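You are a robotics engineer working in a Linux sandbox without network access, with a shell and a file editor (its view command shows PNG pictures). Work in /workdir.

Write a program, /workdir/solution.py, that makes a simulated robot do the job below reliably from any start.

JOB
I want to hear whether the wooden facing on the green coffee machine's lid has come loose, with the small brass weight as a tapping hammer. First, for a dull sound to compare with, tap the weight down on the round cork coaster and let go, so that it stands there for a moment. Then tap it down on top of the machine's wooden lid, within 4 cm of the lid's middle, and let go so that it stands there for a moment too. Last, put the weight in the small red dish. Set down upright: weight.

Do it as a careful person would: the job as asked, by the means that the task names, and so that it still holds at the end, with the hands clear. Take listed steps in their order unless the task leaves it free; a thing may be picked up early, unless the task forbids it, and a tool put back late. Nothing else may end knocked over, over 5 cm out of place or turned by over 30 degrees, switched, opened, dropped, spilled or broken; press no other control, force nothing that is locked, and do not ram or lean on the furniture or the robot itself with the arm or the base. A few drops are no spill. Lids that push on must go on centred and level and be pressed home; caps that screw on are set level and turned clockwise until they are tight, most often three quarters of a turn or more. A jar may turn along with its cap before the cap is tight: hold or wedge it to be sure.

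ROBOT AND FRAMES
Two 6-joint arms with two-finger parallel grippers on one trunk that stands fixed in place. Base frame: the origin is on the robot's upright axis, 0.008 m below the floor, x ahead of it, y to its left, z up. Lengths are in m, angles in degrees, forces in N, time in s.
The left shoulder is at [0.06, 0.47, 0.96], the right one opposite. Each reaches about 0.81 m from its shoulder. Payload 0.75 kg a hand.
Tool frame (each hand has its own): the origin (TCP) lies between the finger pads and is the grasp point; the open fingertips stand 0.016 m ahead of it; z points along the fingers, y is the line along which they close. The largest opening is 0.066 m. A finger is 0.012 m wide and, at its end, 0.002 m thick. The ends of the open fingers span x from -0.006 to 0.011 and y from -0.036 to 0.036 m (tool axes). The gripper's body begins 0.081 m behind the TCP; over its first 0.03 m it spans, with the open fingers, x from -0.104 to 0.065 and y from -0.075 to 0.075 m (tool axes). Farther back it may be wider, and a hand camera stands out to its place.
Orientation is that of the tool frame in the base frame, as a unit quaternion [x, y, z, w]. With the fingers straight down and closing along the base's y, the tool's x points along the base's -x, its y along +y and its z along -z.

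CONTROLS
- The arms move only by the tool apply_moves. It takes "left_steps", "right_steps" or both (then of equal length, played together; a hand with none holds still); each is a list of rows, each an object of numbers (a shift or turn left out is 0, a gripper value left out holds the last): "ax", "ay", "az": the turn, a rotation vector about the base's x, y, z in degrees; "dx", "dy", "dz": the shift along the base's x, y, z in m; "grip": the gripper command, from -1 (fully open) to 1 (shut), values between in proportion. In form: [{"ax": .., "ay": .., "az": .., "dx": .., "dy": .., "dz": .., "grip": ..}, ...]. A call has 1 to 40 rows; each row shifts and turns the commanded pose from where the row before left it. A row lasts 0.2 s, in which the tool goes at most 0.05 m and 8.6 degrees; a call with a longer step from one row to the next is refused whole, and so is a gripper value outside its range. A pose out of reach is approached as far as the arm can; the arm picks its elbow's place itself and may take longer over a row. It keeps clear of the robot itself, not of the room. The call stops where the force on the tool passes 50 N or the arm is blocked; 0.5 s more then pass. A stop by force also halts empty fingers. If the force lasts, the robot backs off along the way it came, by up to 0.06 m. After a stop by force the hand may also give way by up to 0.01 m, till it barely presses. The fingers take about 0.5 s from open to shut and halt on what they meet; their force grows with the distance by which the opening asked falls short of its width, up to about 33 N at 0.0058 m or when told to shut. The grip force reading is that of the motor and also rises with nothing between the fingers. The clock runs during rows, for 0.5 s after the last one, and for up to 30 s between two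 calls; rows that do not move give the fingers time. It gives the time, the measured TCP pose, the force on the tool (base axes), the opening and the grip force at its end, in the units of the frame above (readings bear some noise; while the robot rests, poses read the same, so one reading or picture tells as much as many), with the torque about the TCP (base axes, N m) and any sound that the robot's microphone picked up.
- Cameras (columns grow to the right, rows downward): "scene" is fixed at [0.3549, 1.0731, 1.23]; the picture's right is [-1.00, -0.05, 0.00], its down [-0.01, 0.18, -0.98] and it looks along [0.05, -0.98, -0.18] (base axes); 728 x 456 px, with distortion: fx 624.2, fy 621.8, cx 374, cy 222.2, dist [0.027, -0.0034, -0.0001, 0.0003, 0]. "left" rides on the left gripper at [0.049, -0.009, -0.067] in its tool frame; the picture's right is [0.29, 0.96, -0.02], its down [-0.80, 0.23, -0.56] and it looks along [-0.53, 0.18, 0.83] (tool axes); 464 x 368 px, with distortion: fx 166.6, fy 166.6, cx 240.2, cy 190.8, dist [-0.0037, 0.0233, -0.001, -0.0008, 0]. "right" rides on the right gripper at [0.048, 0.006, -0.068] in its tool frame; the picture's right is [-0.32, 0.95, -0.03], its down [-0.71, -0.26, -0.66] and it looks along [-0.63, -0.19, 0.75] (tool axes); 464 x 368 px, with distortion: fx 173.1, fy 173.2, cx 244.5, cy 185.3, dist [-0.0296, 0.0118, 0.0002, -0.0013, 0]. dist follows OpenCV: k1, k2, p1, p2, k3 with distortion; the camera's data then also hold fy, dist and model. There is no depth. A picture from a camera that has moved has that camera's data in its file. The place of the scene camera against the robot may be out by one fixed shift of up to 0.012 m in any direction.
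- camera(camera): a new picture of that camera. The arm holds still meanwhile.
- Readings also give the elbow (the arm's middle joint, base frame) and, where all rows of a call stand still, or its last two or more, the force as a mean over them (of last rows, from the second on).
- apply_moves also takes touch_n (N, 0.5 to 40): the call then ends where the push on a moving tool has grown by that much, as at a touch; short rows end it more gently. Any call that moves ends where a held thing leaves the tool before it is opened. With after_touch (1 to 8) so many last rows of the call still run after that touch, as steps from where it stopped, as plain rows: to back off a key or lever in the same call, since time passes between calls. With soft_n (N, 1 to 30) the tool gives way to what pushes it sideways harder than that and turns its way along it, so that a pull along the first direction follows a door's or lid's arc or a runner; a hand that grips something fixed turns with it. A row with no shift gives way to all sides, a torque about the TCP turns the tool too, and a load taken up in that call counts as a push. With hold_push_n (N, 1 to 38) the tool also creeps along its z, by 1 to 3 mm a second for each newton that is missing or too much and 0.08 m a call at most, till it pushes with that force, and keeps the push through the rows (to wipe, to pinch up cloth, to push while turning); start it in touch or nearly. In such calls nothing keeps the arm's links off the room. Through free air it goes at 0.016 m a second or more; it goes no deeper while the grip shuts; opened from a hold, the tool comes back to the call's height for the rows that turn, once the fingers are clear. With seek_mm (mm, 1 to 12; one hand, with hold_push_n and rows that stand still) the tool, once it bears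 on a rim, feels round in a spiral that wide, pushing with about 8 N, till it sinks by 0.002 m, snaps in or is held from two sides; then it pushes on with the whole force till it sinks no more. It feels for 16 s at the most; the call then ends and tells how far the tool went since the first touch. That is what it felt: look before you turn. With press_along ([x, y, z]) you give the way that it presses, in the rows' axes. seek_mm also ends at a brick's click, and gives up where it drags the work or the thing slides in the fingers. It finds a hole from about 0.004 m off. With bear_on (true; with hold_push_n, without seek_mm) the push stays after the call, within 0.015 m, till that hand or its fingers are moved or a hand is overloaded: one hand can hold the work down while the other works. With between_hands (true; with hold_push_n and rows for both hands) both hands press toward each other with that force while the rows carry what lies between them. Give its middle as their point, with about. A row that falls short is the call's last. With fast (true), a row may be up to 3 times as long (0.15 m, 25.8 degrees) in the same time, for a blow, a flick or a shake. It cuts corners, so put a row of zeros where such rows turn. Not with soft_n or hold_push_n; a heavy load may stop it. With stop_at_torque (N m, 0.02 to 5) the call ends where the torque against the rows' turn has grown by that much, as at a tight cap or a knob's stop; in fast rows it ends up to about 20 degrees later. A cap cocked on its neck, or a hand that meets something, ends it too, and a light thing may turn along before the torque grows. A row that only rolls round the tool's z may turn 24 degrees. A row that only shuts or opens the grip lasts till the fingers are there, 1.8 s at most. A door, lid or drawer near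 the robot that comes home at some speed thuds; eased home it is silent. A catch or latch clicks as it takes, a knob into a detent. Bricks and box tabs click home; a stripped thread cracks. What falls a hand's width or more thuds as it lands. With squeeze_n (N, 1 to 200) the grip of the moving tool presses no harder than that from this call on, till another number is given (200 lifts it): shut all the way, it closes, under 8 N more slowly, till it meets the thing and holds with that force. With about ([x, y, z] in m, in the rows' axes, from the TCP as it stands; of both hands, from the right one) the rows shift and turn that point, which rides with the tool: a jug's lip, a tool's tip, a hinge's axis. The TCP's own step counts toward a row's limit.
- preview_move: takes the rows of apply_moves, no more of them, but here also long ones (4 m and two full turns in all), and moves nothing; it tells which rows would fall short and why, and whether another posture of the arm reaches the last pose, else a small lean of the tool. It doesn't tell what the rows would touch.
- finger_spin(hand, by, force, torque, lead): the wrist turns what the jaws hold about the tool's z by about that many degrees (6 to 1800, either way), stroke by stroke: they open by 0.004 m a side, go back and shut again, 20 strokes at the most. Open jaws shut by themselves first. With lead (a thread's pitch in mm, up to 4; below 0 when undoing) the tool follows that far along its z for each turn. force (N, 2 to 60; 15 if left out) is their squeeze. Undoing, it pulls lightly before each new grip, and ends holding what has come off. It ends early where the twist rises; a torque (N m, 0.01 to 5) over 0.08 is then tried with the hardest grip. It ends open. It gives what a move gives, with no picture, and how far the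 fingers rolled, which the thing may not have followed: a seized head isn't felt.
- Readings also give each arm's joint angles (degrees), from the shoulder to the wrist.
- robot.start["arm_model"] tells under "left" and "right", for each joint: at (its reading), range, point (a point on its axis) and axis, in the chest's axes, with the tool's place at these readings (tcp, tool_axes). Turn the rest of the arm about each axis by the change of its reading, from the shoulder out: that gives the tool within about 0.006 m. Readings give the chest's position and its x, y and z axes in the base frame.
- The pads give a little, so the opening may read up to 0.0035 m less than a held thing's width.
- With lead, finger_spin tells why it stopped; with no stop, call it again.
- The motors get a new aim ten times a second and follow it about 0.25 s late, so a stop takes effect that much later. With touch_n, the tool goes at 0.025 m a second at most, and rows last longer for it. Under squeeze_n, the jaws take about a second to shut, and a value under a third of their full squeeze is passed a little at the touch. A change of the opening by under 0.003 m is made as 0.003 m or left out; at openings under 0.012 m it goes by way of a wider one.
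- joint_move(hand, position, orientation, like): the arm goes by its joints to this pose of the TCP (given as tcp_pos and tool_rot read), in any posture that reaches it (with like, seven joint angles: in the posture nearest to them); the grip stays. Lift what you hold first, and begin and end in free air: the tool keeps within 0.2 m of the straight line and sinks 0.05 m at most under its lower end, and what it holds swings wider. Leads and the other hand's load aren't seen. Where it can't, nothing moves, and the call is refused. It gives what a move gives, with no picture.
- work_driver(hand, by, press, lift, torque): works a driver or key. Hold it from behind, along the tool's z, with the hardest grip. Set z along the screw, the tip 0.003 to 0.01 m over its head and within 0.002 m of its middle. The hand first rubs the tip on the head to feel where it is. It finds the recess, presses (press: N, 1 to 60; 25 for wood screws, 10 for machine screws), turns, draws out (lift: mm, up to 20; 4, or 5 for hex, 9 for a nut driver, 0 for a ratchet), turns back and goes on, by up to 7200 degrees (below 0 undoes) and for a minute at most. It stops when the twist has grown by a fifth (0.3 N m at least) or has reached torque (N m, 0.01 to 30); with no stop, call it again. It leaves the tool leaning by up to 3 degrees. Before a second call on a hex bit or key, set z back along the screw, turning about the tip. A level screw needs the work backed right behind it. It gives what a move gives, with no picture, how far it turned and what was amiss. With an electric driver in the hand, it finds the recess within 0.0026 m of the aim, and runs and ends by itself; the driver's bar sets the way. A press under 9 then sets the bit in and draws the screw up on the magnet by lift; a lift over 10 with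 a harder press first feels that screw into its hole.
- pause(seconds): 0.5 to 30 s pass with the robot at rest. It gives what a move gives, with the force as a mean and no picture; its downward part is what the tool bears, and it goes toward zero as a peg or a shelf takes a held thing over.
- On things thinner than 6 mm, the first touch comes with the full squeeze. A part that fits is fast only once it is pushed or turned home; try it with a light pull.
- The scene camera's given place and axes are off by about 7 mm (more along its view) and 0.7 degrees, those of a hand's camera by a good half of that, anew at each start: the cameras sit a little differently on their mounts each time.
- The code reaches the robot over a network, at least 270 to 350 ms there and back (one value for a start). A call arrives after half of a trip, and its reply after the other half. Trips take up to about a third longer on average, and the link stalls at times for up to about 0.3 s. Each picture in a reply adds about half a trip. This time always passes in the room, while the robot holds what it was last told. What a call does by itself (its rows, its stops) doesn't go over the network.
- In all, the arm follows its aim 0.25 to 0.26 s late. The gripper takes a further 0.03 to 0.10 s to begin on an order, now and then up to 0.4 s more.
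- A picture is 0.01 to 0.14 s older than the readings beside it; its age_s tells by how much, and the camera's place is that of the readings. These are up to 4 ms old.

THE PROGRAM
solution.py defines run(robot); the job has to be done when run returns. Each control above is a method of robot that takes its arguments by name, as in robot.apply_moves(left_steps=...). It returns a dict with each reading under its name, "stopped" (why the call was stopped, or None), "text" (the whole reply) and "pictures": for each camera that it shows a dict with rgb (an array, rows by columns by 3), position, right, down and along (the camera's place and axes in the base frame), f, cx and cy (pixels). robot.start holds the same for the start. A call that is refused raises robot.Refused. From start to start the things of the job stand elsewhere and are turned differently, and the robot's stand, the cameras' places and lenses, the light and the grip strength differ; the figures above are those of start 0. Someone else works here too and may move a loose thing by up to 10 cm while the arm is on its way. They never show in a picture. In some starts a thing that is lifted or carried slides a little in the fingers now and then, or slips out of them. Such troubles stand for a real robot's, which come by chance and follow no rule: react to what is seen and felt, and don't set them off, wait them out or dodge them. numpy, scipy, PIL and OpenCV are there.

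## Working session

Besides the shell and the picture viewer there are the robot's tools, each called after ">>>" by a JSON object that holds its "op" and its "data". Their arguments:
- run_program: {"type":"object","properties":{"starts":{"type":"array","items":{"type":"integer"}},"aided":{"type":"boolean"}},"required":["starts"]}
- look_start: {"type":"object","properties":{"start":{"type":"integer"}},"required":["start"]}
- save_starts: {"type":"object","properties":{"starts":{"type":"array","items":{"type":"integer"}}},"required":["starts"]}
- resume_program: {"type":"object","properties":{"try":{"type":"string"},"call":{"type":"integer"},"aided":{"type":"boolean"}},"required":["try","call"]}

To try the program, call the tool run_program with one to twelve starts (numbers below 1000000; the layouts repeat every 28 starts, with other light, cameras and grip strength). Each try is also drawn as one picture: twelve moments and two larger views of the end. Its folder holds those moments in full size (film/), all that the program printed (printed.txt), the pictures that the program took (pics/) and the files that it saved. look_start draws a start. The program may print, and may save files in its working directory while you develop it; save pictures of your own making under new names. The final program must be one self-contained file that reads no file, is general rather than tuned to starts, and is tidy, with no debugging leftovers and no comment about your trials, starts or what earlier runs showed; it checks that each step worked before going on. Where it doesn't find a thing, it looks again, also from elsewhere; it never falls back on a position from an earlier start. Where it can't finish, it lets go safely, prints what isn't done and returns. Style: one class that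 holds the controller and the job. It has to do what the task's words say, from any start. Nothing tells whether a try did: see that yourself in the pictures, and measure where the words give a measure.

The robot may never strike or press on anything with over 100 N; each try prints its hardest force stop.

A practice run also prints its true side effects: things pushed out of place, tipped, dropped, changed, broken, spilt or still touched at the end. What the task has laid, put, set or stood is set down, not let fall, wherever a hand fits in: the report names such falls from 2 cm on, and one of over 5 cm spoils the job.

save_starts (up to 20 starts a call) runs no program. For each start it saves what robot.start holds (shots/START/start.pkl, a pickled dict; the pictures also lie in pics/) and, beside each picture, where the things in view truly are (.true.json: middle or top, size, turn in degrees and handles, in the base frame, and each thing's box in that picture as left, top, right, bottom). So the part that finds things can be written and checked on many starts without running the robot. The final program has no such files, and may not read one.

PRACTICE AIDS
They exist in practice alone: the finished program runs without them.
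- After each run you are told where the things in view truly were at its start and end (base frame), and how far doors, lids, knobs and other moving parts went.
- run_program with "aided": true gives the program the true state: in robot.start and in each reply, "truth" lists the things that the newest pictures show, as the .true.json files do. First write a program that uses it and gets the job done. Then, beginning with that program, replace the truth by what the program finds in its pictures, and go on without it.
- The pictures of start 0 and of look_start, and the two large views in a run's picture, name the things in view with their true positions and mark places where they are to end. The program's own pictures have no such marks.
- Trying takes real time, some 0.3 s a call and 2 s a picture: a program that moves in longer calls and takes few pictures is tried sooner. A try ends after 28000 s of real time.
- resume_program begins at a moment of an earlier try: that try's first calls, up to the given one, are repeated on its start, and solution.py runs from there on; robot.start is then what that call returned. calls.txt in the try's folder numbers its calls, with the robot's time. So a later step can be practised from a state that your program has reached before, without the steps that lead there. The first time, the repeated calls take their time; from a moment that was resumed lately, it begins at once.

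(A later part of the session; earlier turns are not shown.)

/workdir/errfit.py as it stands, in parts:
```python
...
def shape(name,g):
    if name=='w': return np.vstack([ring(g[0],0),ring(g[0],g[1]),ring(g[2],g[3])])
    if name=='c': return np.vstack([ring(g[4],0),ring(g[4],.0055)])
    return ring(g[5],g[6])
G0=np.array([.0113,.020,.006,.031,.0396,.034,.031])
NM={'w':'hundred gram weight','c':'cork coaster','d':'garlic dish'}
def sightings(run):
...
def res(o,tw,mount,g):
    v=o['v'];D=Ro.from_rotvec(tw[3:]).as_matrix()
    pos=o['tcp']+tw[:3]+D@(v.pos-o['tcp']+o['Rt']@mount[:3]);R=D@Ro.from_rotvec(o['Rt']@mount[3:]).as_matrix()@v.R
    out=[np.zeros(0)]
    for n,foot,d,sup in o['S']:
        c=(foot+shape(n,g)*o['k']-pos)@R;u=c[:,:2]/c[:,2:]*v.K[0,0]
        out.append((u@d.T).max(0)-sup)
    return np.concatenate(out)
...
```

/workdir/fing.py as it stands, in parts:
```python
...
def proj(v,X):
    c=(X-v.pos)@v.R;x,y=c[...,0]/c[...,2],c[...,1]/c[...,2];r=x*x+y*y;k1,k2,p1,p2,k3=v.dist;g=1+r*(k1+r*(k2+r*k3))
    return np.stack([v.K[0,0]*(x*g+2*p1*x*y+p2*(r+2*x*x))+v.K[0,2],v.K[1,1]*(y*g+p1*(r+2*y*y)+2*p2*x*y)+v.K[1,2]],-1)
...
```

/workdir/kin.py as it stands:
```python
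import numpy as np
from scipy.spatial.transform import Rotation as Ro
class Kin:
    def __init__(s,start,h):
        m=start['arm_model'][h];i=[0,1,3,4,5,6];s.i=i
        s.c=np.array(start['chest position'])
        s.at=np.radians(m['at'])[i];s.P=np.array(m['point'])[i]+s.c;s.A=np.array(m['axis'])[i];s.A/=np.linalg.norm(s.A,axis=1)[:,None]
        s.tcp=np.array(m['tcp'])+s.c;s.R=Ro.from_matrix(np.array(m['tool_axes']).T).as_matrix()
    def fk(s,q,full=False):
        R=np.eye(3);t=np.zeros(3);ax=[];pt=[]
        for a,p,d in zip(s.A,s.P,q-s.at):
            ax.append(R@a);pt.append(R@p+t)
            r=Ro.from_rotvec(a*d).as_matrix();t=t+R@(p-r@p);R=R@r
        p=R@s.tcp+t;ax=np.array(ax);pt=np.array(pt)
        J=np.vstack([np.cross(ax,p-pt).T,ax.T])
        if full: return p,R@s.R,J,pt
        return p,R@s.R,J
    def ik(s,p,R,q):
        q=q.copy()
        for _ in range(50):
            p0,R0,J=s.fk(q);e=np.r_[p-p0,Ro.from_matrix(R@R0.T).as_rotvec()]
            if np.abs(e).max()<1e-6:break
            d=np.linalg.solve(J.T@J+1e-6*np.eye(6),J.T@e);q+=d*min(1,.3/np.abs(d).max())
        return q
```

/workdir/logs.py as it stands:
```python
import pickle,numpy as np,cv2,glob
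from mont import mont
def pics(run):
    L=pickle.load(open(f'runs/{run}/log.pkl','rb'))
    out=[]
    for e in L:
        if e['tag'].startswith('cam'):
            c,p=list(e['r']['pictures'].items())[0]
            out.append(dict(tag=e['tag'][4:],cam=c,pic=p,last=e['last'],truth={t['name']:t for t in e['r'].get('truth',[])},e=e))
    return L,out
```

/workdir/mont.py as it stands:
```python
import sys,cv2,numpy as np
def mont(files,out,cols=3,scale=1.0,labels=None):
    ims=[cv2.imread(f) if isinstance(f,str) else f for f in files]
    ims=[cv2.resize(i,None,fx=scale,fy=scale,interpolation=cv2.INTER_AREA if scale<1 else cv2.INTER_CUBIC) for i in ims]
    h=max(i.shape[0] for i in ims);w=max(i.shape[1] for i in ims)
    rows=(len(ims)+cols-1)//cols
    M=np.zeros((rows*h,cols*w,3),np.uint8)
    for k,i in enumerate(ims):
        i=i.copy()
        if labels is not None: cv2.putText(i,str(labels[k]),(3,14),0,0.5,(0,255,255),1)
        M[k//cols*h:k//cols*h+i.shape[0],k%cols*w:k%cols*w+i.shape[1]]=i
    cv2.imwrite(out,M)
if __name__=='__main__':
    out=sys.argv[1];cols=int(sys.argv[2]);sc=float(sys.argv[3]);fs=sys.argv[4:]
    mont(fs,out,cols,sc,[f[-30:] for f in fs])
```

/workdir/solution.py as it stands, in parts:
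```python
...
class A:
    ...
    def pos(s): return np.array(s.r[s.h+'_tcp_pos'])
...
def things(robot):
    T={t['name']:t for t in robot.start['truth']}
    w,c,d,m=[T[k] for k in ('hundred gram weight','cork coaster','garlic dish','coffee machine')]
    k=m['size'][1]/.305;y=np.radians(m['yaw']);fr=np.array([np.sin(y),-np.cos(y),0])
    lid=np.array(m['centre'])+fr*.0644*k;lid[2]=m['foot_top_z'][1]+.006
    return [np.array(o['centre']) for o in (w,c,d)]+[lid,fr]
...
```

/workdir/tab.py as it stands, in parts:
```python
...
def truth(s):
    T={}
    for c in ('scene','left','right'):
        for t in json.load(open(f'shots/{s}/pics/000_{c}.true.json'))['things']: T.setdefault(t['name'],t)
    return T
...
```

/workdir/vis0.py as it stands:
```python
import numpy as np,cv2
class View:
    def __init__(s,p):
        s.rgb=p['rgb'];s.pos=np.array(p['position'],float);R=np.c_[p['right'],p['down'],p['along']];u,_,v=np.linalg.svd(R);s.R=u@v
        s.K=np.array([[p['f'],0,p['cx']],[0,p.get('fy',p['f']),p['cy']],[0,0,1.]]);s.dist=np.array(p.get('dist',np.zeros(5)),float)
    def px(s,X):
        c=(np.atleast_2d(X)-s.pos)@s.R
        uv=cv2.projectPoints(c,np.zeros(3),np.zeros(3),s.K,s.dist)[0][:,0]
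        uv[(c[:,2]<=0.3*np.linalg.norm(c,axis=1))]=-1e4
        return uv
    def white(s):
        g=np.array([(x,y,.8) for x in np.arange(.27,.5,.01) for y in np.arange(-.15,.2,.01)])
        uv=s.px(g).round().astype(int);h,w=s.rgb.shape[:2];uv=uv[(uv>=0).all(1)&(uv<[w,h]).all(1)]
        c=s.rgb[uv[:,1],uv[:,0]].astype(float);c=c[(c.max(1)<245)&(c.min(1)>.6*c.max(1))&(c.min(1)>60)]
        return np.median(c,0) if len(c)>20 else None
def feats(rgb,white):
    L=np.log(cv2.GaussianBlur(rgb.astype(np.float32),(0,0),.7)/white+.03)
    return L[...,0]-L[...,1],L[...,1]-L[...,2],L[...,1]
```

View /workdir/tmp/a.png

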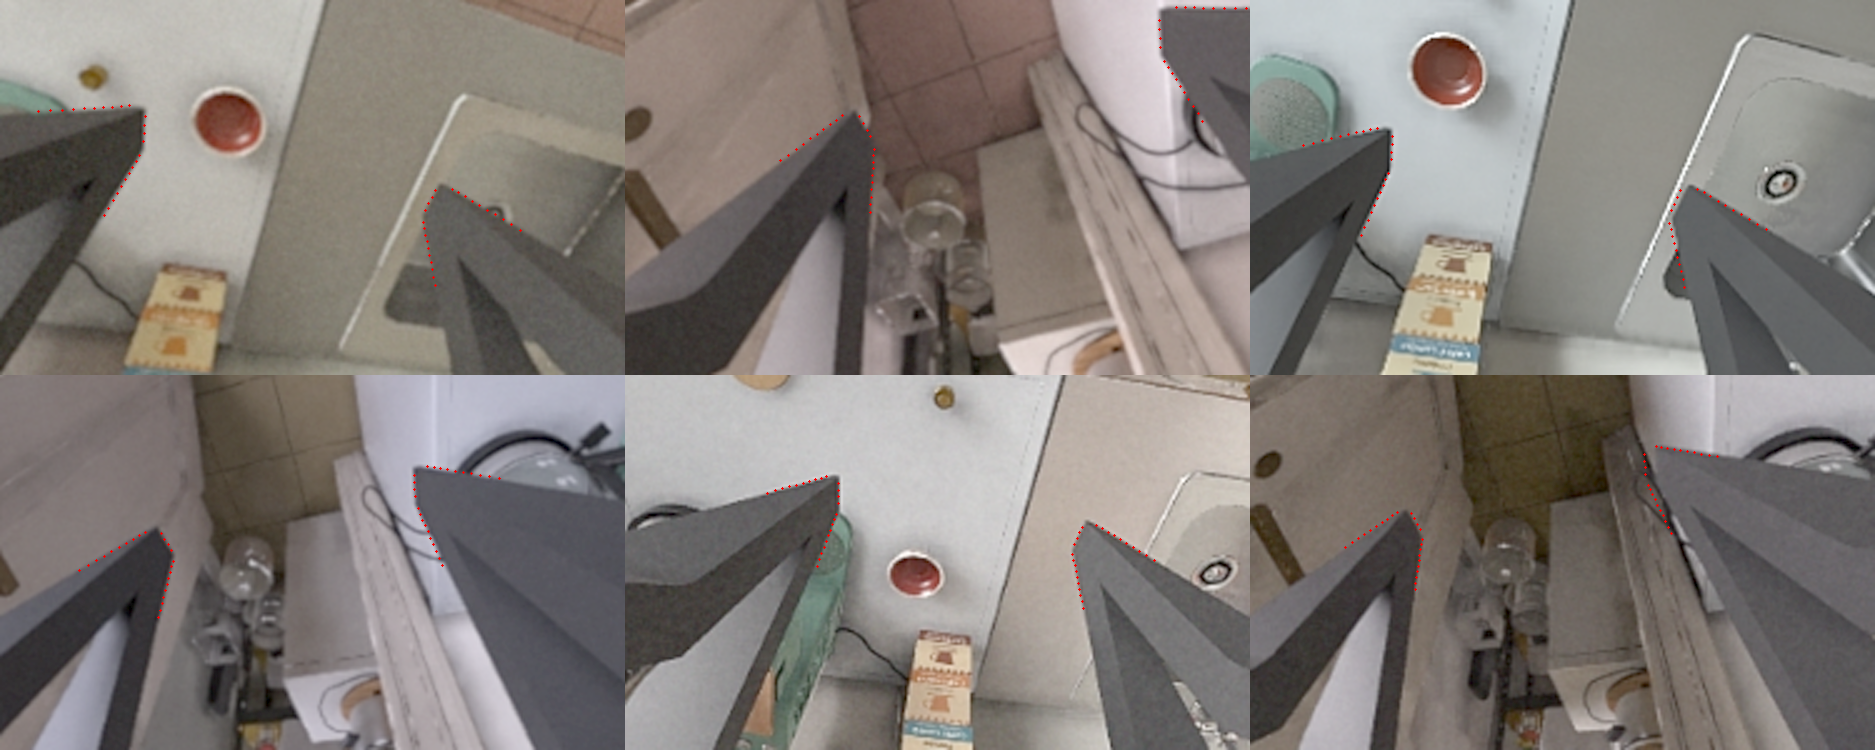

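```bash
cd /workdir && cat > lidshape.py <<'E'
from errfit import *
from fing import proj
import copy
ims=[]
for run in ('004_start4','004_start7','004_start12','004_start22'):
    O=sightings(run);L,P=pics(run);T={}
    for e in L: T.update({t['name']:t for t in e['r'].get('truth',[])})
    lid=T['capsule lid'];m=T['coffee machine'];y=np.radians(m['yaw']);fr=np.array([np.sin(y),-np.cos(y),0]);sd=np.array([fr[1],-fr[0],0]);k=O[0]['k']
    for n,t in T.items():
        if 'size' in t and n not in NM.values(): print(run,n,np.array([fr,sd])@(np.array(t['centre'])-lid['centre'])*100,t['size'],t['yaw'],t['foot_top_z'])
    for h in ('left','right'):
        oo=[o for o in O if o['h']==h and o['S']]
        def tw(o,x):
            lever=np.cross(o['tcp']-.05*o['Rt'][:,2]-o['pt'],[0,0,-1.]);tau=(lever*o['J'][3:].T).sum(1)
            return o['J']@(x[:6]+tau*x[19:25])
        def f(x):
            return np.concatenate([res(o,tw(o,x),x[6:12],G0+x[12:19]) for o in oo]+[x[:6]/.03,x[6:9]/.004,x[9:12]/.007,x[12:19]/.001,x[19:25]/.05])
        x=least_squares(f,np.zeros(25),loss='soft_l1',x_scale=.01).x
        for o in O:
            if o['h']==h and o['tag']=='lid near':
                v=copy.copy(o['v']);t=tw(o,x);mount=x[6:12];D=Ro.from_rotvec(t[3:]).as_matrix()
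                v.pos=o['tcp']+t[:3]+D@(v.pos-o['tcp']+o['Rt']@mount[:3]);v.R=D@Ro.from_rotvec(o['Rt']@mount[3:]).as_matrix()@v.R
                U,W=np.meshgrid(np.arange(-110,110,.4)*1e-3,np.arange(-60,60,.4)*1e-3)
                X=np.array(lid['centre'])+k*(U[...,None]*fr+W[...,None]*sd+[0,0,.004]);uv=proj(v,X).astype('float32')
                im=cv2.remap(v.rgb[...,::-1].copy(),uv[...,0],uv[...,1],cv2.INTER_LINEAR);im[::25,::5]=255;im[::5,::25]=255;im[150]=255;im[:,275]=255
                ims.append(im)
mont(ims,'tmp/a.png',3,1)
E
python3 lidshape.py
```

```text
004_start4 coffee machine [-6.51  0.05] [0.097, 0.308, 0.229] -94.0 [0.789, 1.018]
004_start4 sealed box of medium roast capsules [-14.53  23.07] [0.087, 0.116, 0.083] -86.0 [0.955, 1.037]
004_start4 water tank lid [-17.33   0.11] [0.086, 0.086, 0.02] -86.0 [1.005, 1.025]
004_start4 kettle plug [-26.1   12.35] [0.037, 0.037, 0.042] -86.0 [1.023, 1.06]
004_start4 coffee machine water tank [-17.33   0.11] [0.083, 0.083, 0.207] -86.0 [0.804, 1.01]
004_start4 dishwasher plug [-25.12  19.2 ] [0.035, 0.035, 0.043] -86.0 [1.024, 1.059]
004_start4 glass kettle [ -2.3  -15.68] [0.21, 0.142, 0.199] 136.0 [0.804, 1.003]
004_start4 sealed box of mild roast capsules [-14.54  22.87] [0.087, 0.116, 0.083] -85.0 [0.872, 0.955]
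004_start4 kettle base [ -4.85 -17.8 ] [0.164, 0.164, 0.021] 136.0 [0.789, 0.81]
004_start4 sealed box of dark roast capsules [-14.53  23.07] [0.087, 0.116, 0.083] -85.0 [0.789, 0.872]
004_start4 coffee machine plug [-24.14  26.05] [0.035, 0.035, 0.043] -86.0 [1.024, 1.059]
004_start7 coffee machine [-6.4  -0.02] [0.096, 0.305, 0.227] -88.0 [0.777, 1.004]
004_start7 water tank lid [-17.11  -0.1 ] [0.085, 0.085, 0.02] -81.0 [0.991, 1.011]
004_start7 sealed box of medium roast capsules [-19.93  17.72] [0.087, 0.115, 0.082] -87.0 [0.941, 1.023]
004_start7 coffee machine water tank [-17.11  -0.1 ] [0.082, 0.082, 0.205] -81.0 [0.792, 0.997]
004_start7 kettle plug [-30.12   5.85] [0.037, 0.037, 0.042] -87.0 [1.009, 1.046]
004_start7 sealed box of mild roast capsules [-19.92  17.52] [0.087, 0.115, 0.082] -86.0 [0.859, 0.941]
004_start7 dishwasher plug [-29.86  12.67] [0.035, 0.035, 0.042] -87.0 [1.01, 1.045]
004_start7 glass kettle [ -3.44 -19.03] [0.208, 0.141, 0.198] 135.0 [0.792, 0.989]
004_start7 kettle base [ -5.75 -21.51] [0.163, 0.163, 0.021] 135.0 [0.777, 0.798]
004_start7 sealed box of dark roast capsules [-19.93  17.72] [0.087, 0.115, 0.082] -86.0 [0.777, 0.859]
004_start12 coffee machine [-6.82  0.  ] [0.101, 0.322, 0.24] -101.0 [0.829, 1.069]
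004_start12 water tank lid [-18.04  -0.06] [0.09, 0.09, 0.021] -94.0 [1.055, 1.076]
004_start12 sealed box of medium roast capsules [-15.51  24.  ] [0.092, 0.122, 0.087] -94.0 [1.002, 1.089]
004_start12 coffee machine water tank [-18.04  -0.06] [0.087, 0.087, 0.216] -94.0 [0.845, 1.061]
004_start12 kettle plug [-27.39  12.66] [0.039, 0.039, 0.044] -94.0 [1.073, 1.112]
004_start12 glass kettle [ -2.15 -16.29] [0.22, 0.149, 0.209] 128.0 [0.845, 1.053]
004_start12 kettle base [ -4.84 -18.62] [0.172, 0.172, 0.022] 128.0 [0.829, 0.851]
004_start12 sealed box of mild roast capsules [-15.54  23.8 ] [0.092, 0.122, 0.087] -93.0 [0.916, 1.002]
004_start12 sealed box of dark roast capsules [-15.51  24.  ] [0.092, 0.122, 0.087] -93.0 [0.829, 0.916]
004_start22 coffee machine [-6.5  -0.03] [0.096, 0.306, 0.228] -104.0 [0.786, 1.014]
004_start22 glass kettle [ -2.12 -15.55] [0.209, 0.141, 0.198] 126.0 [0.801, 0.999]
004_start22 kettle base [ -4.72 -17.68] [0.163, 0.163, 0.021] 126.0 [0.786, 0.807]
004_start22 coffee machine water tank [-17.2    0.06] [0.082, 0.082, 0.205] -96.0 [0.801, 1.006]
004_start22 water tank lid [-17.2    0.06] [0.085, 0.085, 0.02] -96.0 [1.001, 1.021]
004_start22 sealed box of mild roast capsules [-14.54  22.69] [0.087, 0.116, 0.082] -95.0 [0.868, 0.951]
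004_start22 sealed box of medium roast capsules [-14.49  22.89] [0.087, 0.116, 0.082] -96.0 [0.951, 1.033]
004_start22 sealed box of dark roast capsules [-14.49  22.89] [0.087, 0.116, 0.082] -95.0 [0.786, 0.868]
004_start22 kettle plug [-25.93  12.13] [0.037, 0.037, 0.042] -96.0 [1.018, 1.055]
004_start22 dishwasher plug [-24.94  19.  ] [0.035, 0.035, 0.043] -96.0 [1.019, 1.054]
```

View /workdir/tmp/a.png

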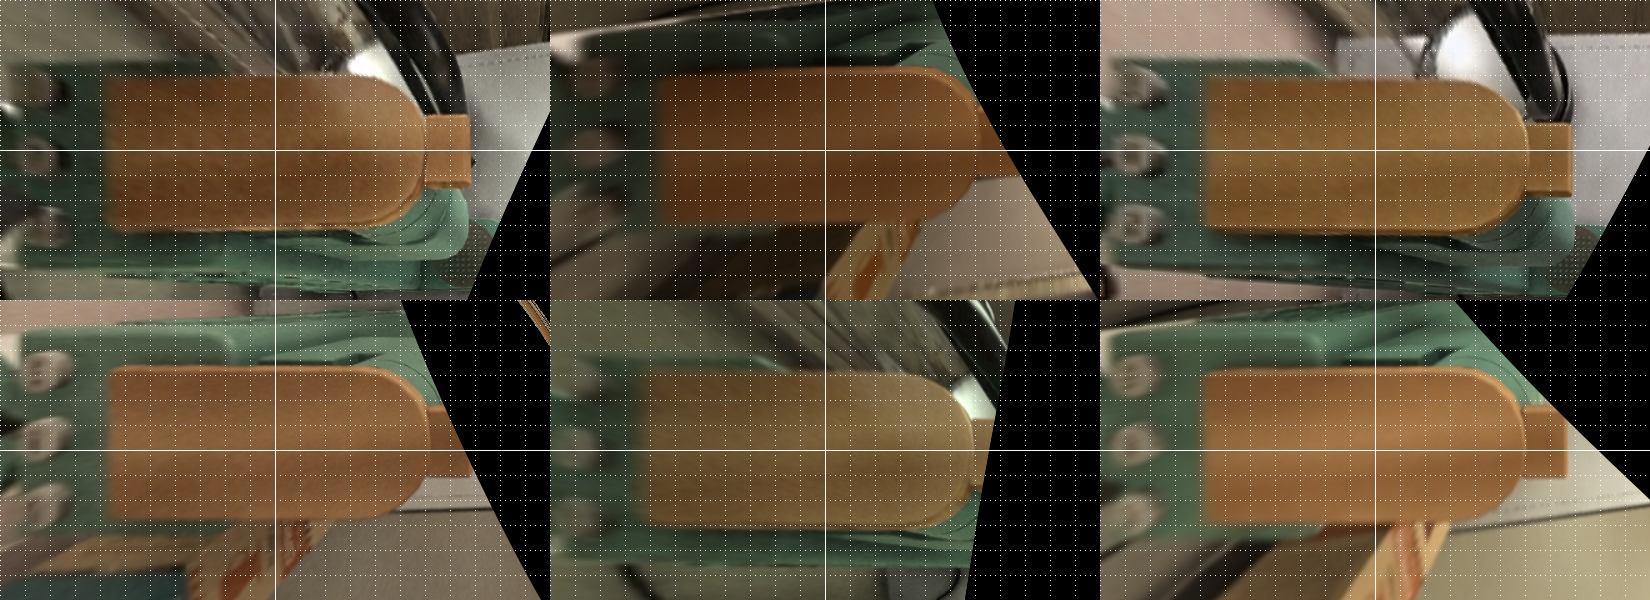

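```bash
cd /workdir && python3 - <<'E'
from logs import *
from kin import *
np.set_printoptions(precision=2,suppress=True,linewidth=200)
for run in ('004_start4','004_start7','004_start12','004_start22'):
  L,P=pics(run)
  for h in ('left','right'):
    K=Kin(L[0]['r'],h);q0=np.radians(L[0]['r'][h+'_joint angles'])[K.i];rows=[];creep=[]
    for e in L[1:]:
        if e['h']!=h or e['tag'].startswith('cam'):continue
        r=e['r']
        if 'out of reach' in r['text']: break
        q=np.radians(r[h+'_joint angles'])[K.i];qc=K.ik(e['p'],e['R'],q)
        if e['tag']=='pause': creep.append(np.array(r[h+'_tcp_pos'])-p0)
        else: rows.append((np.degrees(q-q0),np.degrees(qc-q),e['tag']=='step'))
        q0=q;p0=np.array(r[h+'_tcp_pos'])
    D=np.array([r[0] for r in rows]);G=np.array([r[1] for r in rows]);S=np.array([r[2] for r in rows])
    s=f'{run[4:]} {h} '
    for j in (0,1,2,4):
        s+=f'| j{j} '
        for m in (~S,S):
            for sg in (-1,1):
                g=G[m&(D[:,j]*sg>(.15 if m is S else 1)),j];s+=('%.2f(%.2f) '%(g.mean(),g.std()) if m is not S else '%.2f '%g.mean()) if len(g) else '- '
    print(s,'creep',np.abs(creep).mean(0)*1e3,np.abs(creep).max()*1e3)
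E
```

```text
start4 left | j0 0.53(0.28) 0.87(0.26) - - | j1 -0.60(0.54) 1.17(0.29) -1.25 1.18 | j2 -1.72(0.68) -0.06(0.60) -2.10 -1.62 | j4 -0.44(0.49) 0.26(0.45) 0.20 0.68  creep [0.44 0.44 0.49] 1.600000000000004
start4 right | j0 -0.20(0.16) 0.25(0.11) - - | j1 -1.19(0.61) 0.46(0.23) -1.42 0.52 | j2 -1.09(0.23) 0.23(0.18) -0.86 - | j4 -0.28(0.21) 0.35(0.19) -0.20 0.37  creep [0.33 0.5  0.49] 1.4000000000000123
start7 left | j0 0.64(0.46) 0.76(0.37) - - | j1 -0.87(0.53) 1.18(0.29) -1.44 1.12 | j2 -1.47(0.68) 0.09(0.84) - - | j4 -0.48(0.61) -0.06(0.37) -0.13 0.34  creep [0.32 0.44 0.38] 1.700000000000007
start7 right | j0 0.58(0.26) 0.97(0.18) - - | j1 -0.72(0.10) 1.06(0.60) - - | j2 -1.17(0.82) 0.48(0.83) - - | j4 -1.05(0.64) -0.09(0.56) - -  creep [0.59 0.68 0.62] 1.5000000000000568
start12 left | j0 -0.20(0.28) 0.27(0.25) - - | j1 -1.03(0.72) 0.48(0.24) -2.24 - | j2 -1.45(0.71) -0.21(0.27) -1.18 -0.52 | j4 0.20(0.48) 0.66(0.38) 0.40 0.87  creep [0.42 0.46 0.38] 1.6000000000000008
start12 right | j0 -0.44(0.29) 0.18(0.14) - - | j1 -1.40(0.89) 0.31(0.17) -1.59 0.27 | j2 -1.40(0.58) 0.18(0.33) -1.02 -0.19 | j4 -0.16(0.35) 0.75(0.28) -0.02 0.42  creep [0.37 0.48 0.37] 1.3999999999999986
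start22 left | j0 0.57(0.39) 0.70(0.24) - - | j1 -0.83(0.58) 1.41(0.15) -1.32 - | j2 -1.83(1.04) -0.24(0.99) -2.64 -1.92 | j4 -0.61(0.67) 0.22(0.66) 0.23 0.83  creep [0.53 0.54 0.56] 2.0000000000000018
start22 right | j0 0.40(0.32) 0.83(0.16) - - | j1 -0.80(0.18) 1.13(0.51) - - | j2 -2.07(1.35) -0.13(0.71) - - | j4 -0.61(0.61) 0.70(1.00) - -  creep [0.56 0.51 0.39] 1.700000000000007
```

```bash
cd /workdir && cat kin.py > solution.py; cat >> solution.py <<'E'
np.set_printoptions(precision=2,suppress=True,linewidth=200)
def run(robot):
    h='right';K=Kin(robot.start,h)
    st={}
    def show(tag,r):
        q=np.array(r[h+'_joint angles'])[K.i]
        ex=[l for l in r['text'].split('\n') if not l.startswith(('left_','right_','time_s','chest','taken','left joints allow','right joints allow'))]
        print(tag,r['time_s'],q,'lag',np.degrees(st['q'])-q,r[h+'_tcp_pos'],ex)
    def jm(q):
        st['q']=np.radians(q);p,R,_=K.fk(st['q'])
        try: show('jm',robot.joint_move(hand=h,position=p.tolist(),orientation=Ro.from_matrix(R).as_quat().tolist(),like=np.insert(np.array(q,float),2,0).tolist()))
        except robot.Refused as e: print('refused',e)
    def go(q,n):
        q=np.radians(q);P=[K.fk(a)[:2] for a in np.linspace(st['q'],q,n+1)];st['q']=q
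        rows=[dict(zip(('dx','dy','dz','ax','ay','az'),map(float,np.r_[b[0]-a[0],Ro.from_matrix(b[1]@a[1].T).as_rotvec(degrees=True)]))) for a,b in zip(P,P[1:])]
        show('go',robot.apply_moves(right_steps=rows+[{'dx':0}]))
    jm([40,-10,90,0,80,0]);jm([40,-10,90,0,80,0])
    go([50,-10,130,0,20,0],14);go([52,0,135,0,-20,3],9);go([50,0,135,0,-15,3],2);go([50,0,130,0,0,3],3);go([51,0,130,0,0.3,3],1);go([52,0,130,0,-1,3],1);go([52,1,130,0,-3,0],1)
    go([52,0,135,0,-20,3],5);go([40,-10,90,0,80,0],16)
    jm([40,-10,90,0,80,0])
    go([42,35,40,0,60,0],16);go([42,41,28,0,66,0],3);go([42,44,22,0,69,0],3);go([42,47,16,0,72,0],3);go([40,-10,90,0,80,0],20)
E
python3 - <<'E'
from vis0 import *
import pickle
for s,pts in ((0,[(467,262),(552,455)]),(2,[(422,199),(535,455)]),(1,[(471,200),(471,455)]),(13,[(0,235),(455,455)]),(6,[(348,232),(700,450)])):
    v=View(pickle.load(open(f'shots/{s}/start.pkl','rb'))['pictures']['scene'])
    for p in pts:
        r=v.R@np.r_[cv2.undistortPoints(np.array([[p]],float),v.K,v.dist).ravel(),1];print(s,(v.pos+r*(.833-v.pos[2])/r[2]).round(3),end=' ')
E
```

```text
0 [ 0.186 -0.513  0.833] 0 [0.18  0.401 0.833] 2 [ 0.178 -0.571  0.833] 2 [0.147 0.262 0.833] 1 [ 0.18  -0.585  0.833] 1 [0.18  0.223 0.833] 13 [0.063 0.797 0.833] 13 [ 0.188 -0.218  0.833] 6 [ 0.18  -0.632  0.833] 6 [0.125 0.445 0.833] 
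```

>>> {"op": "run_program", "data": {"starts": [16], "aided": true}}

```text
start 16: the program ran to its end; ended at 38 s after 17 calls; force stops 0; side effects: none; picture: runs/005_start16/film.png
truly, at the start (base frame, m): hundred gram weight middle [0.337, 0.016, 0.817], turned 98.0 degrees; cork coaster middle [0.36, -0.106, 0.804], turned -1.0 degrees; coffee machine middle [0.62, 0.034, 0.917], turned -84.0 degrees; garlic dish middle [0.407, 0.184, 0.818], turned 87.0 degrees; pantry door latch bolt middle [0.236, -0.765, 0.998], slid to -0.0 (shut 0.0, open 0.012); pantry door handle middle [0.301, -0.806, 0.998], turned to -0.0 degrees (shut 0.0, open 38.0); kettle lid middle [0.577, -0.209, 1.012], turned to -0.0 degrees (shut 0.0, open 82.0)
truly, at the end (base frame, m): hundred gram weight middle [0.337, 0.016, 0.817], turned 98.0 degrees; cork coaster middle [0.36, -0.106, 0.804], turned -1.0 degrees; coffee machine middle [0.62, 0.034, 0.917], turned -84.0 degrees; garlic dish middle [0.407, 0.184, 0.818], turned 87.0 degrees; kettle lid middle [0.577, -0.209, 1.012], turned to -0.0 degrees (shut 0.0, open 82.0); glass kettle middle [0.559, -0.185, 0.917], turned 127.0 degrees; capsule lid middle [0.555, 0.027, 1.036], turned to -0.0 degrees (shut 0.0, open 85.0); kettle switch middle [0.517, -0.129, 0.837], turned to 0.0 degrees (shut 0.0, open 14.0); kettle base middle [0.579, -0.212, 0.812], turned 127.0 degrees; coffee machine lungo button middle [0.663, 0.009, 1.036], slid to -0.0 (shut 0.0, open 0.003); coffee machine espresso button middle [0.66, 0.038, 1.036], slid to -0.0 (shut 0.0, open 0.003); coffee machine power button middle [0.657, 0.067, 1.036], slid to -0.0 (shut 0.0, open 0.003)
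truly, parts that move: pantry door latch bolt slides from 0 (shut) to 12 (open) mm: -0 at the start, -0 to -0 on the way, -0 at the end; pantry door handle turns from 0 (shut) to 38 (open) degrees: -0 at the start, -0 to -0 on the way, -0 at the end; kettle lid turns from 0 (shut) to 82 (open) degrees: -0 at the start, -0 to -0 on the way, -0 at the end; capsule lid turns from 0 (shut) to 85 (open) degrees: -0 at the start, -0 to -0 on the way, -0 at the end; kettle switch turns from 0 (shut) to 14 (open) degrees: 0 at the start, 0 to 0 on the way, 0 at the end; coffee machine lungo button slides from 0 (shut) to 3 (open) mm: -0 at the start, -0 to -0 on the way, -0 at the end; coffee machine espresso button slides from 0 (shut) to 3 (open) mm: -0 at the start, -0 to -0 on the way, -0 at the end; coffee machine power button slides from 0 (shut) to 3 (open) mm: -0 at the start, -0 to -0 on the way, -0 at the end
jm 1.7 [ 39.7 -10.1  90.7   0.   80.5   0.1] lag [ 0.3  0.1 -0.7  0.  -0.5 -0.1] [0.3425, -0.2358, 1.1254] []
jm 2.7 [39.8 -9.8 90.7  0.  80.5  0.1] lag [ 0.2 -0.2 -0.7  0.  -0.5 -0.1] [0.3425, -0.2346, 1.1242] []
go 6.6 [ 49.5  -9.8 130.    0.6  20.3  -0.5] lag [ 0.5 -0.2  0.  -0.6 -0.3  0.5] [0.315, -0.1699, 0.9607] []
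go 9.5 [ 52.1   0.  135.    0.1 -19.6   3. ] lag [-0.1  0.   0.  -0.1 -0.4  0. ] [0.3382, -0.1135, 0.9624] []
go 10.9 [ 50.5   0.1 135.1   0.8 -15.    2.6] lag [-0.5 -0.1 -0.1 -0.8  0.   0.4] [0.3432, -0.1276, 0.9468] []
go 12.6 [ 49.8   0.2 130.7   1.7  -0.1   1.4] lag [ 0.2 -0.2 -0.7 -1.7  0.1  1.6] [0.3428, -0.135, 0.9328] []
go 13.8 [ 50.8   0.2 130.7   2.3  -0.1   0.8] lag [ 0.2 -0.2 -0.7 -2.3  0.4  2.2] [0.3371, -0.1303, 0.9326] []
go 15.1 [ 51.9   0.2 130.7   3.7  -0.6  -0.5] lag [ 0.1 -0.2 -0.7 -3.7 -0.4  3.5] [0.3317, -0.1243, 0.9338] []
go 16.3 [ 52.1   1.1 130.7   0.2  -2.9  -0.2] lag [-0.1 -0.1 -0.7 -0.2 -0.1  0.2] [0.3328, -0.1194, 0.9333] []
go 18.4 [ 52.2   1.2 134.7   1.5 -19.1   1.7] lag [-0.2 -1.2  0.3 -1.5 -0.9  1.3] [0.3387, -0.1131, 0.9536] []
go 22.7 [40.  -8.5 91.5  0.  79.1  0.1] lag [ 0.  -1.5 -1.5  0.   0.9 -0.1] [0.3463, -0.2299, 1.1117] []
jm 23.7 [40.  -8.5 91.2  0.  79.5  0.1] lag [ 0.  -1.5 -1.2  0.   0.5 -0.1] [0.346, -0.2299, 1.1137] []
go 27.9 [41.8 35.3 41.1 -0.3 60.2  0.2] lag [ 0.2 -0.3 -1.1  0.3 -0.2 -0.2] [0.5454, -0.0366, 1.0955] []
go 29.6 [42.  41.3 28.8 -0.3 66.2  0.2] lag [ 0.  -0.3 -0.8  0.3 -0.2 -0.2] [0.5532, -0.027, 1.1041] []
go 31.2 [42.  44.3 22.9 -0.3 69.1  0.1] lag [ 0.  -0.3 -0.9  0.3 -0.1 -0.1] [0.5562, -0.0245, 1.1051] []
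go 32.9 [42.  48.1 15.3 -0.3 72.8  0.1] lag [ 0.  -1.1  0.7  0.3 -0.8 -0.1] [0.5582, -0.0225, 1.1058] []
go 37.9 [40.3 -8.4 90.5 -0.1 79.4  0.3] lag [-0.3 -1.6 -0.5  0.1  0.6 -0.3] [0.3469, -0.2277, 1.1175] []
```

```bash
cd /workdir && cat > src.py <<'E'
"""Tap the brass weight on the coaster and on the coffee machine's lid, then put it in the dish.

The readings of the arms and cameras are some degrees off, so one Kalman filter estimates their
errors together with the places of the things, from outlines in the pictures.  The lid can only be
reached with a leaning hand and the dish only with a steep one; where no single grip serves both
ends of a move, the weight is stood on the bare counter and taken anew.
"""
from types import SimpleNamespace

import cv2
import numpy as np
from scipy.ndimage import map_coordinates
from scipy.spatial.transform import Rotation

DEG = np.pi / 180
UP = np.array([0.0, 0.0, 1.0])
HANDS = ("left", "right")
THINGS = ("coaster", "dish", "lid", "weight")


def turn(vector):
    return Rotation.from_rotvec(vector).as_matrix()


def turn_between(first, second):
    return Rotation.from_matrix(second @ first.T).as_rotvec()


def unit(vectors):
    return vectors / (np.linalg.norm(vectors, axis=-1, keepdims=True) + 1e-12)


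def grid(*axes):
    return np.stack(np.meshgrid(*axes, indexing="ij"), -1).reshape(-1, len(axes)).astype(float)


def rings(radius, *heights, count=32):
    angle, z = grid(np.arange(count) * 2 * np.pi / count, heights).T
    return np.c_[radius * np.cos(angle), radius * np.sin(angle), z]


def ramp(value, low, high):
    return np.clip((value - low) / (high - low), 0, 1)


def sample(image, pixels, outside=0.0):
    """The image's values at pixels given as (column, row)."""
    if image.ndim == 3:
        return np.stack([sample(image[..., c], pixels, outside) for c in range(3)], -1)
    return map_coordinates(image, [pixels[..., 1], pixels[..., 0]], order=1, cval=outside)


def tints(colour):
    """Log ratios red/green and green/blue of white-balanced colours; shade leaves them alone."""
    logs = np.log(colour + 0.03)
    return logs[..., 0] - logs[..., 1], logs[..., 1] - logs[..., 2]


def box_distance(points, low, high):
    beyond = np.maximum(np.subtract(low, points), np.subtract(points, high))
    return np.linalg.norm(np.maximum(beyond, 0), axis=-1) + np.minimum(beyond.max(-1), 0)


# Things at their nominal size, as convex parts over a point of the surface that they stand on.
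# The lid's x points to the machine's front; of the dish, the edge of its red inside is seen.
SHAPES = {
    "weight": [rings(0.0113, 0.0005, 0.0195), rings(0.0055, 0.025, 0.030)],
    "coaster": [rings(0.0394, 0.0005, 0.0055)],
    "dish": [rings(0.0345, 0.031)],
    "lid": [np.vstack([rings(0.030, 0.228, 0.233) + [0.030, 0, 0],
                       grid([-0.067], [-0.030, 0.030], [0.228, 0.233])]),
            grid([0.055, 0.078], [-0.0135, 0.0135], [0.228, 0.232])],
}
SEATS = {"coaster": (0, 0, 0.0055), "dish": (0, 0, 0.006), "lid": (0.010, 0, 0.233), "counter": (0, 0, 0)}
SEAT_RADIUS = {"coaster": 0.022, "dish": 0.016, "lid": 0.020, "counter": 0.05}
MACHINE = [((-0.215, -0.042, 0.140), (0.078, 0.042, 0.233)),
           ((-0.215, -0.048, 0.000), (-0.015, 0.048, 0.227)),
           ((-0.215, -0.048, 0.000), (0.088, 0.048, 0.022))]
ROBOT_STAND = ((-1.0, -1.0, 0.0), (0.18, 1.0, 0.833))
COUNTER_HEIGHT = 0.80  # a loose first guess; the cameras measure it

# The hand, in tool axes.
JOINTS = [0, 1, 3, 4, 5, 6]
OPEN = 0.066
PINCH = np.array([0.003, 0.0, 0.008])
PINCH_HEIGHT = 0.0135
TIPS = np.array([0.004, 0.0, 0.016])
FINGER = np.vstack([grid([-0.001, 0.009], [0, 0.002], [0.0165]), grid([-0.016, 0.036], [0, 0.028], [-0.042])])
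HAND = np.vstack([grid([-0.018, 0.036], [-0.06, -0.035, 0.035, 0.06], [-0.045]),
                  grid([-0.02, 0.03], [-0.075, -0.04, 0, 0.04, 0.075], [-0.06, -0.095]),
                  grid([0.068], [-0.025, 0, 0.025], [-0.075]), grid([0.052], [-0.025, 0, 0.025], [-0.062]),
                  grid([-0.104, -0.06], [-0.025, 0.025], [-0.095, -0.14]),
                  grid([-0.03, 0.03], [-0.03, 0.03], [-0.15, -0.2])])
OPEN_TIPS = np.vstack([grid([0.004], [-0.036, 0.036], [0.016]), grid([-0.006, 0.016], [-0.046, 0.046], [-0.012])])
WRIST = 0.2
REACH = 0.602
PLAY = np.array([0.12, 0.85, 0.25, 0.0, 0.18, 0.0]) * DEG  # how far a joint's aim leads before it yields
PARKED = np.array([0, -19, 90, 0, 109, 0]) * DEG


class Unfinished(Exception):
    """The job can't go on."""


class TapTest:
    def __init__(self, robot):
        self.robot = robot
        self.reply = robot.start
        self.arms = {hand: self.make_arm(hand) for hand in HANDS}
        self.white = {}
        self.bare_views = []
        self.start_filter()

    # ------------------------------------------------------------------ the filter

    def start_filter(self):
        """A thing is (x, y, z, yaw, scale); a camera's error is a shift and a turn."""
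        spreads = {"scene": [0.010] * 3 + [0.7 * DEG] * 3, "slack": [0.001] * 6, "edge": [1.0]}
        for hand in HANDS:
            spreads[hand] = [0.0007] * 3 + [0.45 * DEG] * 3
            spreads[hand + " joints"] = np.array([1.0, 1.0, 1.0, 3.0, 2.5, 3.0]) * DEG
            spreads[hand + " sag"] = np.array([0.01, 1.0, 1.5, 0.01, 6.0, 0.01]) * DEG
        for name in THINGS + ("counter",):
            spreads[name] = [0.3, 0.3, 0.0003, 1.0, 0.012]
        ends = np.cumsum([len(spread) for spread in spreads.values()])
        self.at = {name: np.arange(end - len(spreads[name]), end) for name, end in zip(spreads, ends)}
        self.state = np.zeros(ends[-1])
        self.cov = np.diag(np.concatenate(list(spreads.values())) ** 2)
        for slot, mean, spread in ((2, COUNTER_HEIGHT, 0.04), (4, 1.02, 0.04)):
            shared = [self.at[name][slot] for name in THINGS + ("counter",)]
            self.state[shared] = mean
            self.cov[np.ix_(shared, shared)] += spread ** 2
        self.known = set()

    def forget(self, index, mean, spread):
        self.state[index] = mean
        self.cov[index, :] = self.cov[:, index] = 0
        self.cov[index, index] = np.square(spread)

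    def stand_weight(self, place, support, spread):
        """Tell the filter that the weight stands about here, at the height of that support."""
        index = self.at["weight"]
        self.forget(index[:2], place[:2], spread)
        link = np.eye(len(self.state))
        link[index[2]] = 0
        link[index[2], self.at[support][[2, 4]]] = 1, SEATS[support][2]
        self.state, self.cov = link @ self.state, link @ self.cov @ link.T
        self.cov[index[2], index[2]] += 0.001 ** 2

    def fuse(self, misfit, index, guess):
        """Robust iterated Kalman update; gives state, covariance, surprise and the misfit left."""
        state = guess.copy()
        for width in (20.0, 3.0, 1.5, 1.5):
            error = misfit(state)
            slope = np.zeros((len(error), len(state)))
            for i in index:
                nudged = state.copy()
                nudged[i] += 1e-5
                slope[:, i] = (misfit(nudged) - error) / 1e-5
            noise = np.diag(1.2 ** 2 * (1 + (error / width) ** 2))
            inverse = np.linalg.inv(slope @ self.cov @ slope.T + noise)
            pull = slope.T @ inverse @ (slope @ (state - self.state) - error)
            state = self.state + self.cov @ pull
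        cov = self.cov - self.cov @ slope.T @ inverse @ slope @ self.cov
        return state, (cov + cov.T) / 2, pull @ self.cov @ pull, misfit(state)

    def thing(self, name):
        return self.state[self.at[name]]

    @staticmethod
    def placed(poses, points):
        """Points of a thing's shape in the base frame, for one pose or many."""
        poses, points = np.asarray(poses)[..., None, :], np.atleast_2d(points)
        cos, sin = np.cos(poses[..., 3]), np.sin(poses[..., 3])
        x, y, z = points.T
        return poses[..., :3] + poses[..., 4:] * np.stack([cos * x - sin * y, sin * x + cos * y, z + 0 * cos], -1)

    def seat(self, name):
        return self.placed(self.thing(name), SEATS[name])[0]

    # ------------------------------------------------------------------ kinematics

    def make_arm(self, hand):
        model, chest = self.reply["arm_model"][hand], np.array(self.reply["chest position"])
        return SimpleNamespace(
            at=np.array(model["at"])[JOINTS] * DEG, points=np.array(model["point"])[JOINTS] + chest,
            axes=unit(np.array(model["axis"])[JOINTS]), tcp=np.array(model["tcp"]) + chest,
            tool=Rotation.from_matrix(np.transpose(model["tool_axes"])).as_matrix(),
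            aim=None, play=np.zeros(6), held=None, parked=False)

    def forward(self, hand, joints):
        """The TCP, the tool's axes and the Jacobian at these joint angles."""
        arm = self.arms[hand]
        frame, origin, axes, points = np.eye(3), np.zeros(3), [], []
        for axis, point, step in zip(arm.axes, arm.points, turn(arm.axes * (joints - arm.at)[:, None])):
            axes.append(frame @ axis)
            points.append(frame @ point + origin)
            origin = origin + frame @ (point - step @ point)
            frame = frame @ step
        tcp = frame @ arm.tcp + origin
        return tcp, frame @ arm.tool, np.c_[np.cross(axes, tcp - points), axes].T

    def true_forward(self, hand, joints, state=None):
        """As forward, with the joints' estimated offsets and sag."""
        state = self.state if state is None else state
        lever = -self.forward(hand, joints)[2][2]
        return self.forward(hand, joints + state[self.at[hand + " joints"]] + lever * state[self.at[hand + " sag"]])

    def joints(self, hand):
        """The joint readings, refined by the finer reading of the TCP."""
        joints = np.array(self.reply[hand + "_joint angles"])[JOINTS] * DEG
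        tcp, _, jacobian = self.forward(hand, joints)
        shift = jacobian[:3]
        return joints + shift.T @ np.linalg.solve(shift @ shift.T + 1e-3 * np.eye(3), self.reply[hand + "_tcp_pos"] - tcp)

    def tool_point(self, hand, point):
        tcp, axes, _ = self.true_forward(hand, self.joints(hand))
        return tcp + axes @ point

    def leaning(self, hand, place, lean):
        """Tool axes with the fingers leaning from straight down away from the shoulder."""
        out = place - self.arms[hand].points[1]
        return turn(UP * np.arctan2(out[1], out[0])) @ turn([0, np.pi - lean, 0])

    def solve(self, hand, place, lean, point=PINCH):
        """Joint readings at which this point of the tool truly is at that place, the jaws level."""
        arm, axes = self.arms[hand], self.leaning(hand, place, lean)
        out = place - arm.points[1]
        joints = np.array([np.arctan2(out[1], out[0]) * arm.axes[0, 2], 0.2, 1.6, self.joints(hand)[3], 1.3 - lean, 0])
        free, weights = [0, 1, 2, 4, 5], np.array([1, 1, 1, 0.1, 0.1, 0.02])
        for _ in range(30):
            tcp, now, jacobian = self.true_forward(hand, joints)
            jacobian[:3] += np.cross(jacobian[3:].T, now @ point).T
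            error = np.r_[place - tcp - now @ point, turn_between(now, axes)] * weights
            slope = jacobian[:, free] * weights[:, None]
            step = np.linalg.solve(slope.T @ slope + 1e-6 * np.eye(len(free)), slope.T @ error)
            joints[free] += step * min(1, 0.3 / (np.abs(step).max() + 1e-12))
            joints[2] = max(joints[2], 19 * DEG)
            if np.abs(step).max() < 1e-5:
                break
        return joints

    # ------------------------------------------------------------------ motion

    def take_aim(self, hand):
        """Make the commanded pose known by commanding the present one."""
        arm, joints = self.arms[hand], self.joints(hand)
        tcp, axes, _ = self.forward(hand, joints)
        self.reply = self.robot.joint_move(hand=hand, position=tcp.tolist(), like=np.insert(joints / DEG, 2, 0).tolist(),
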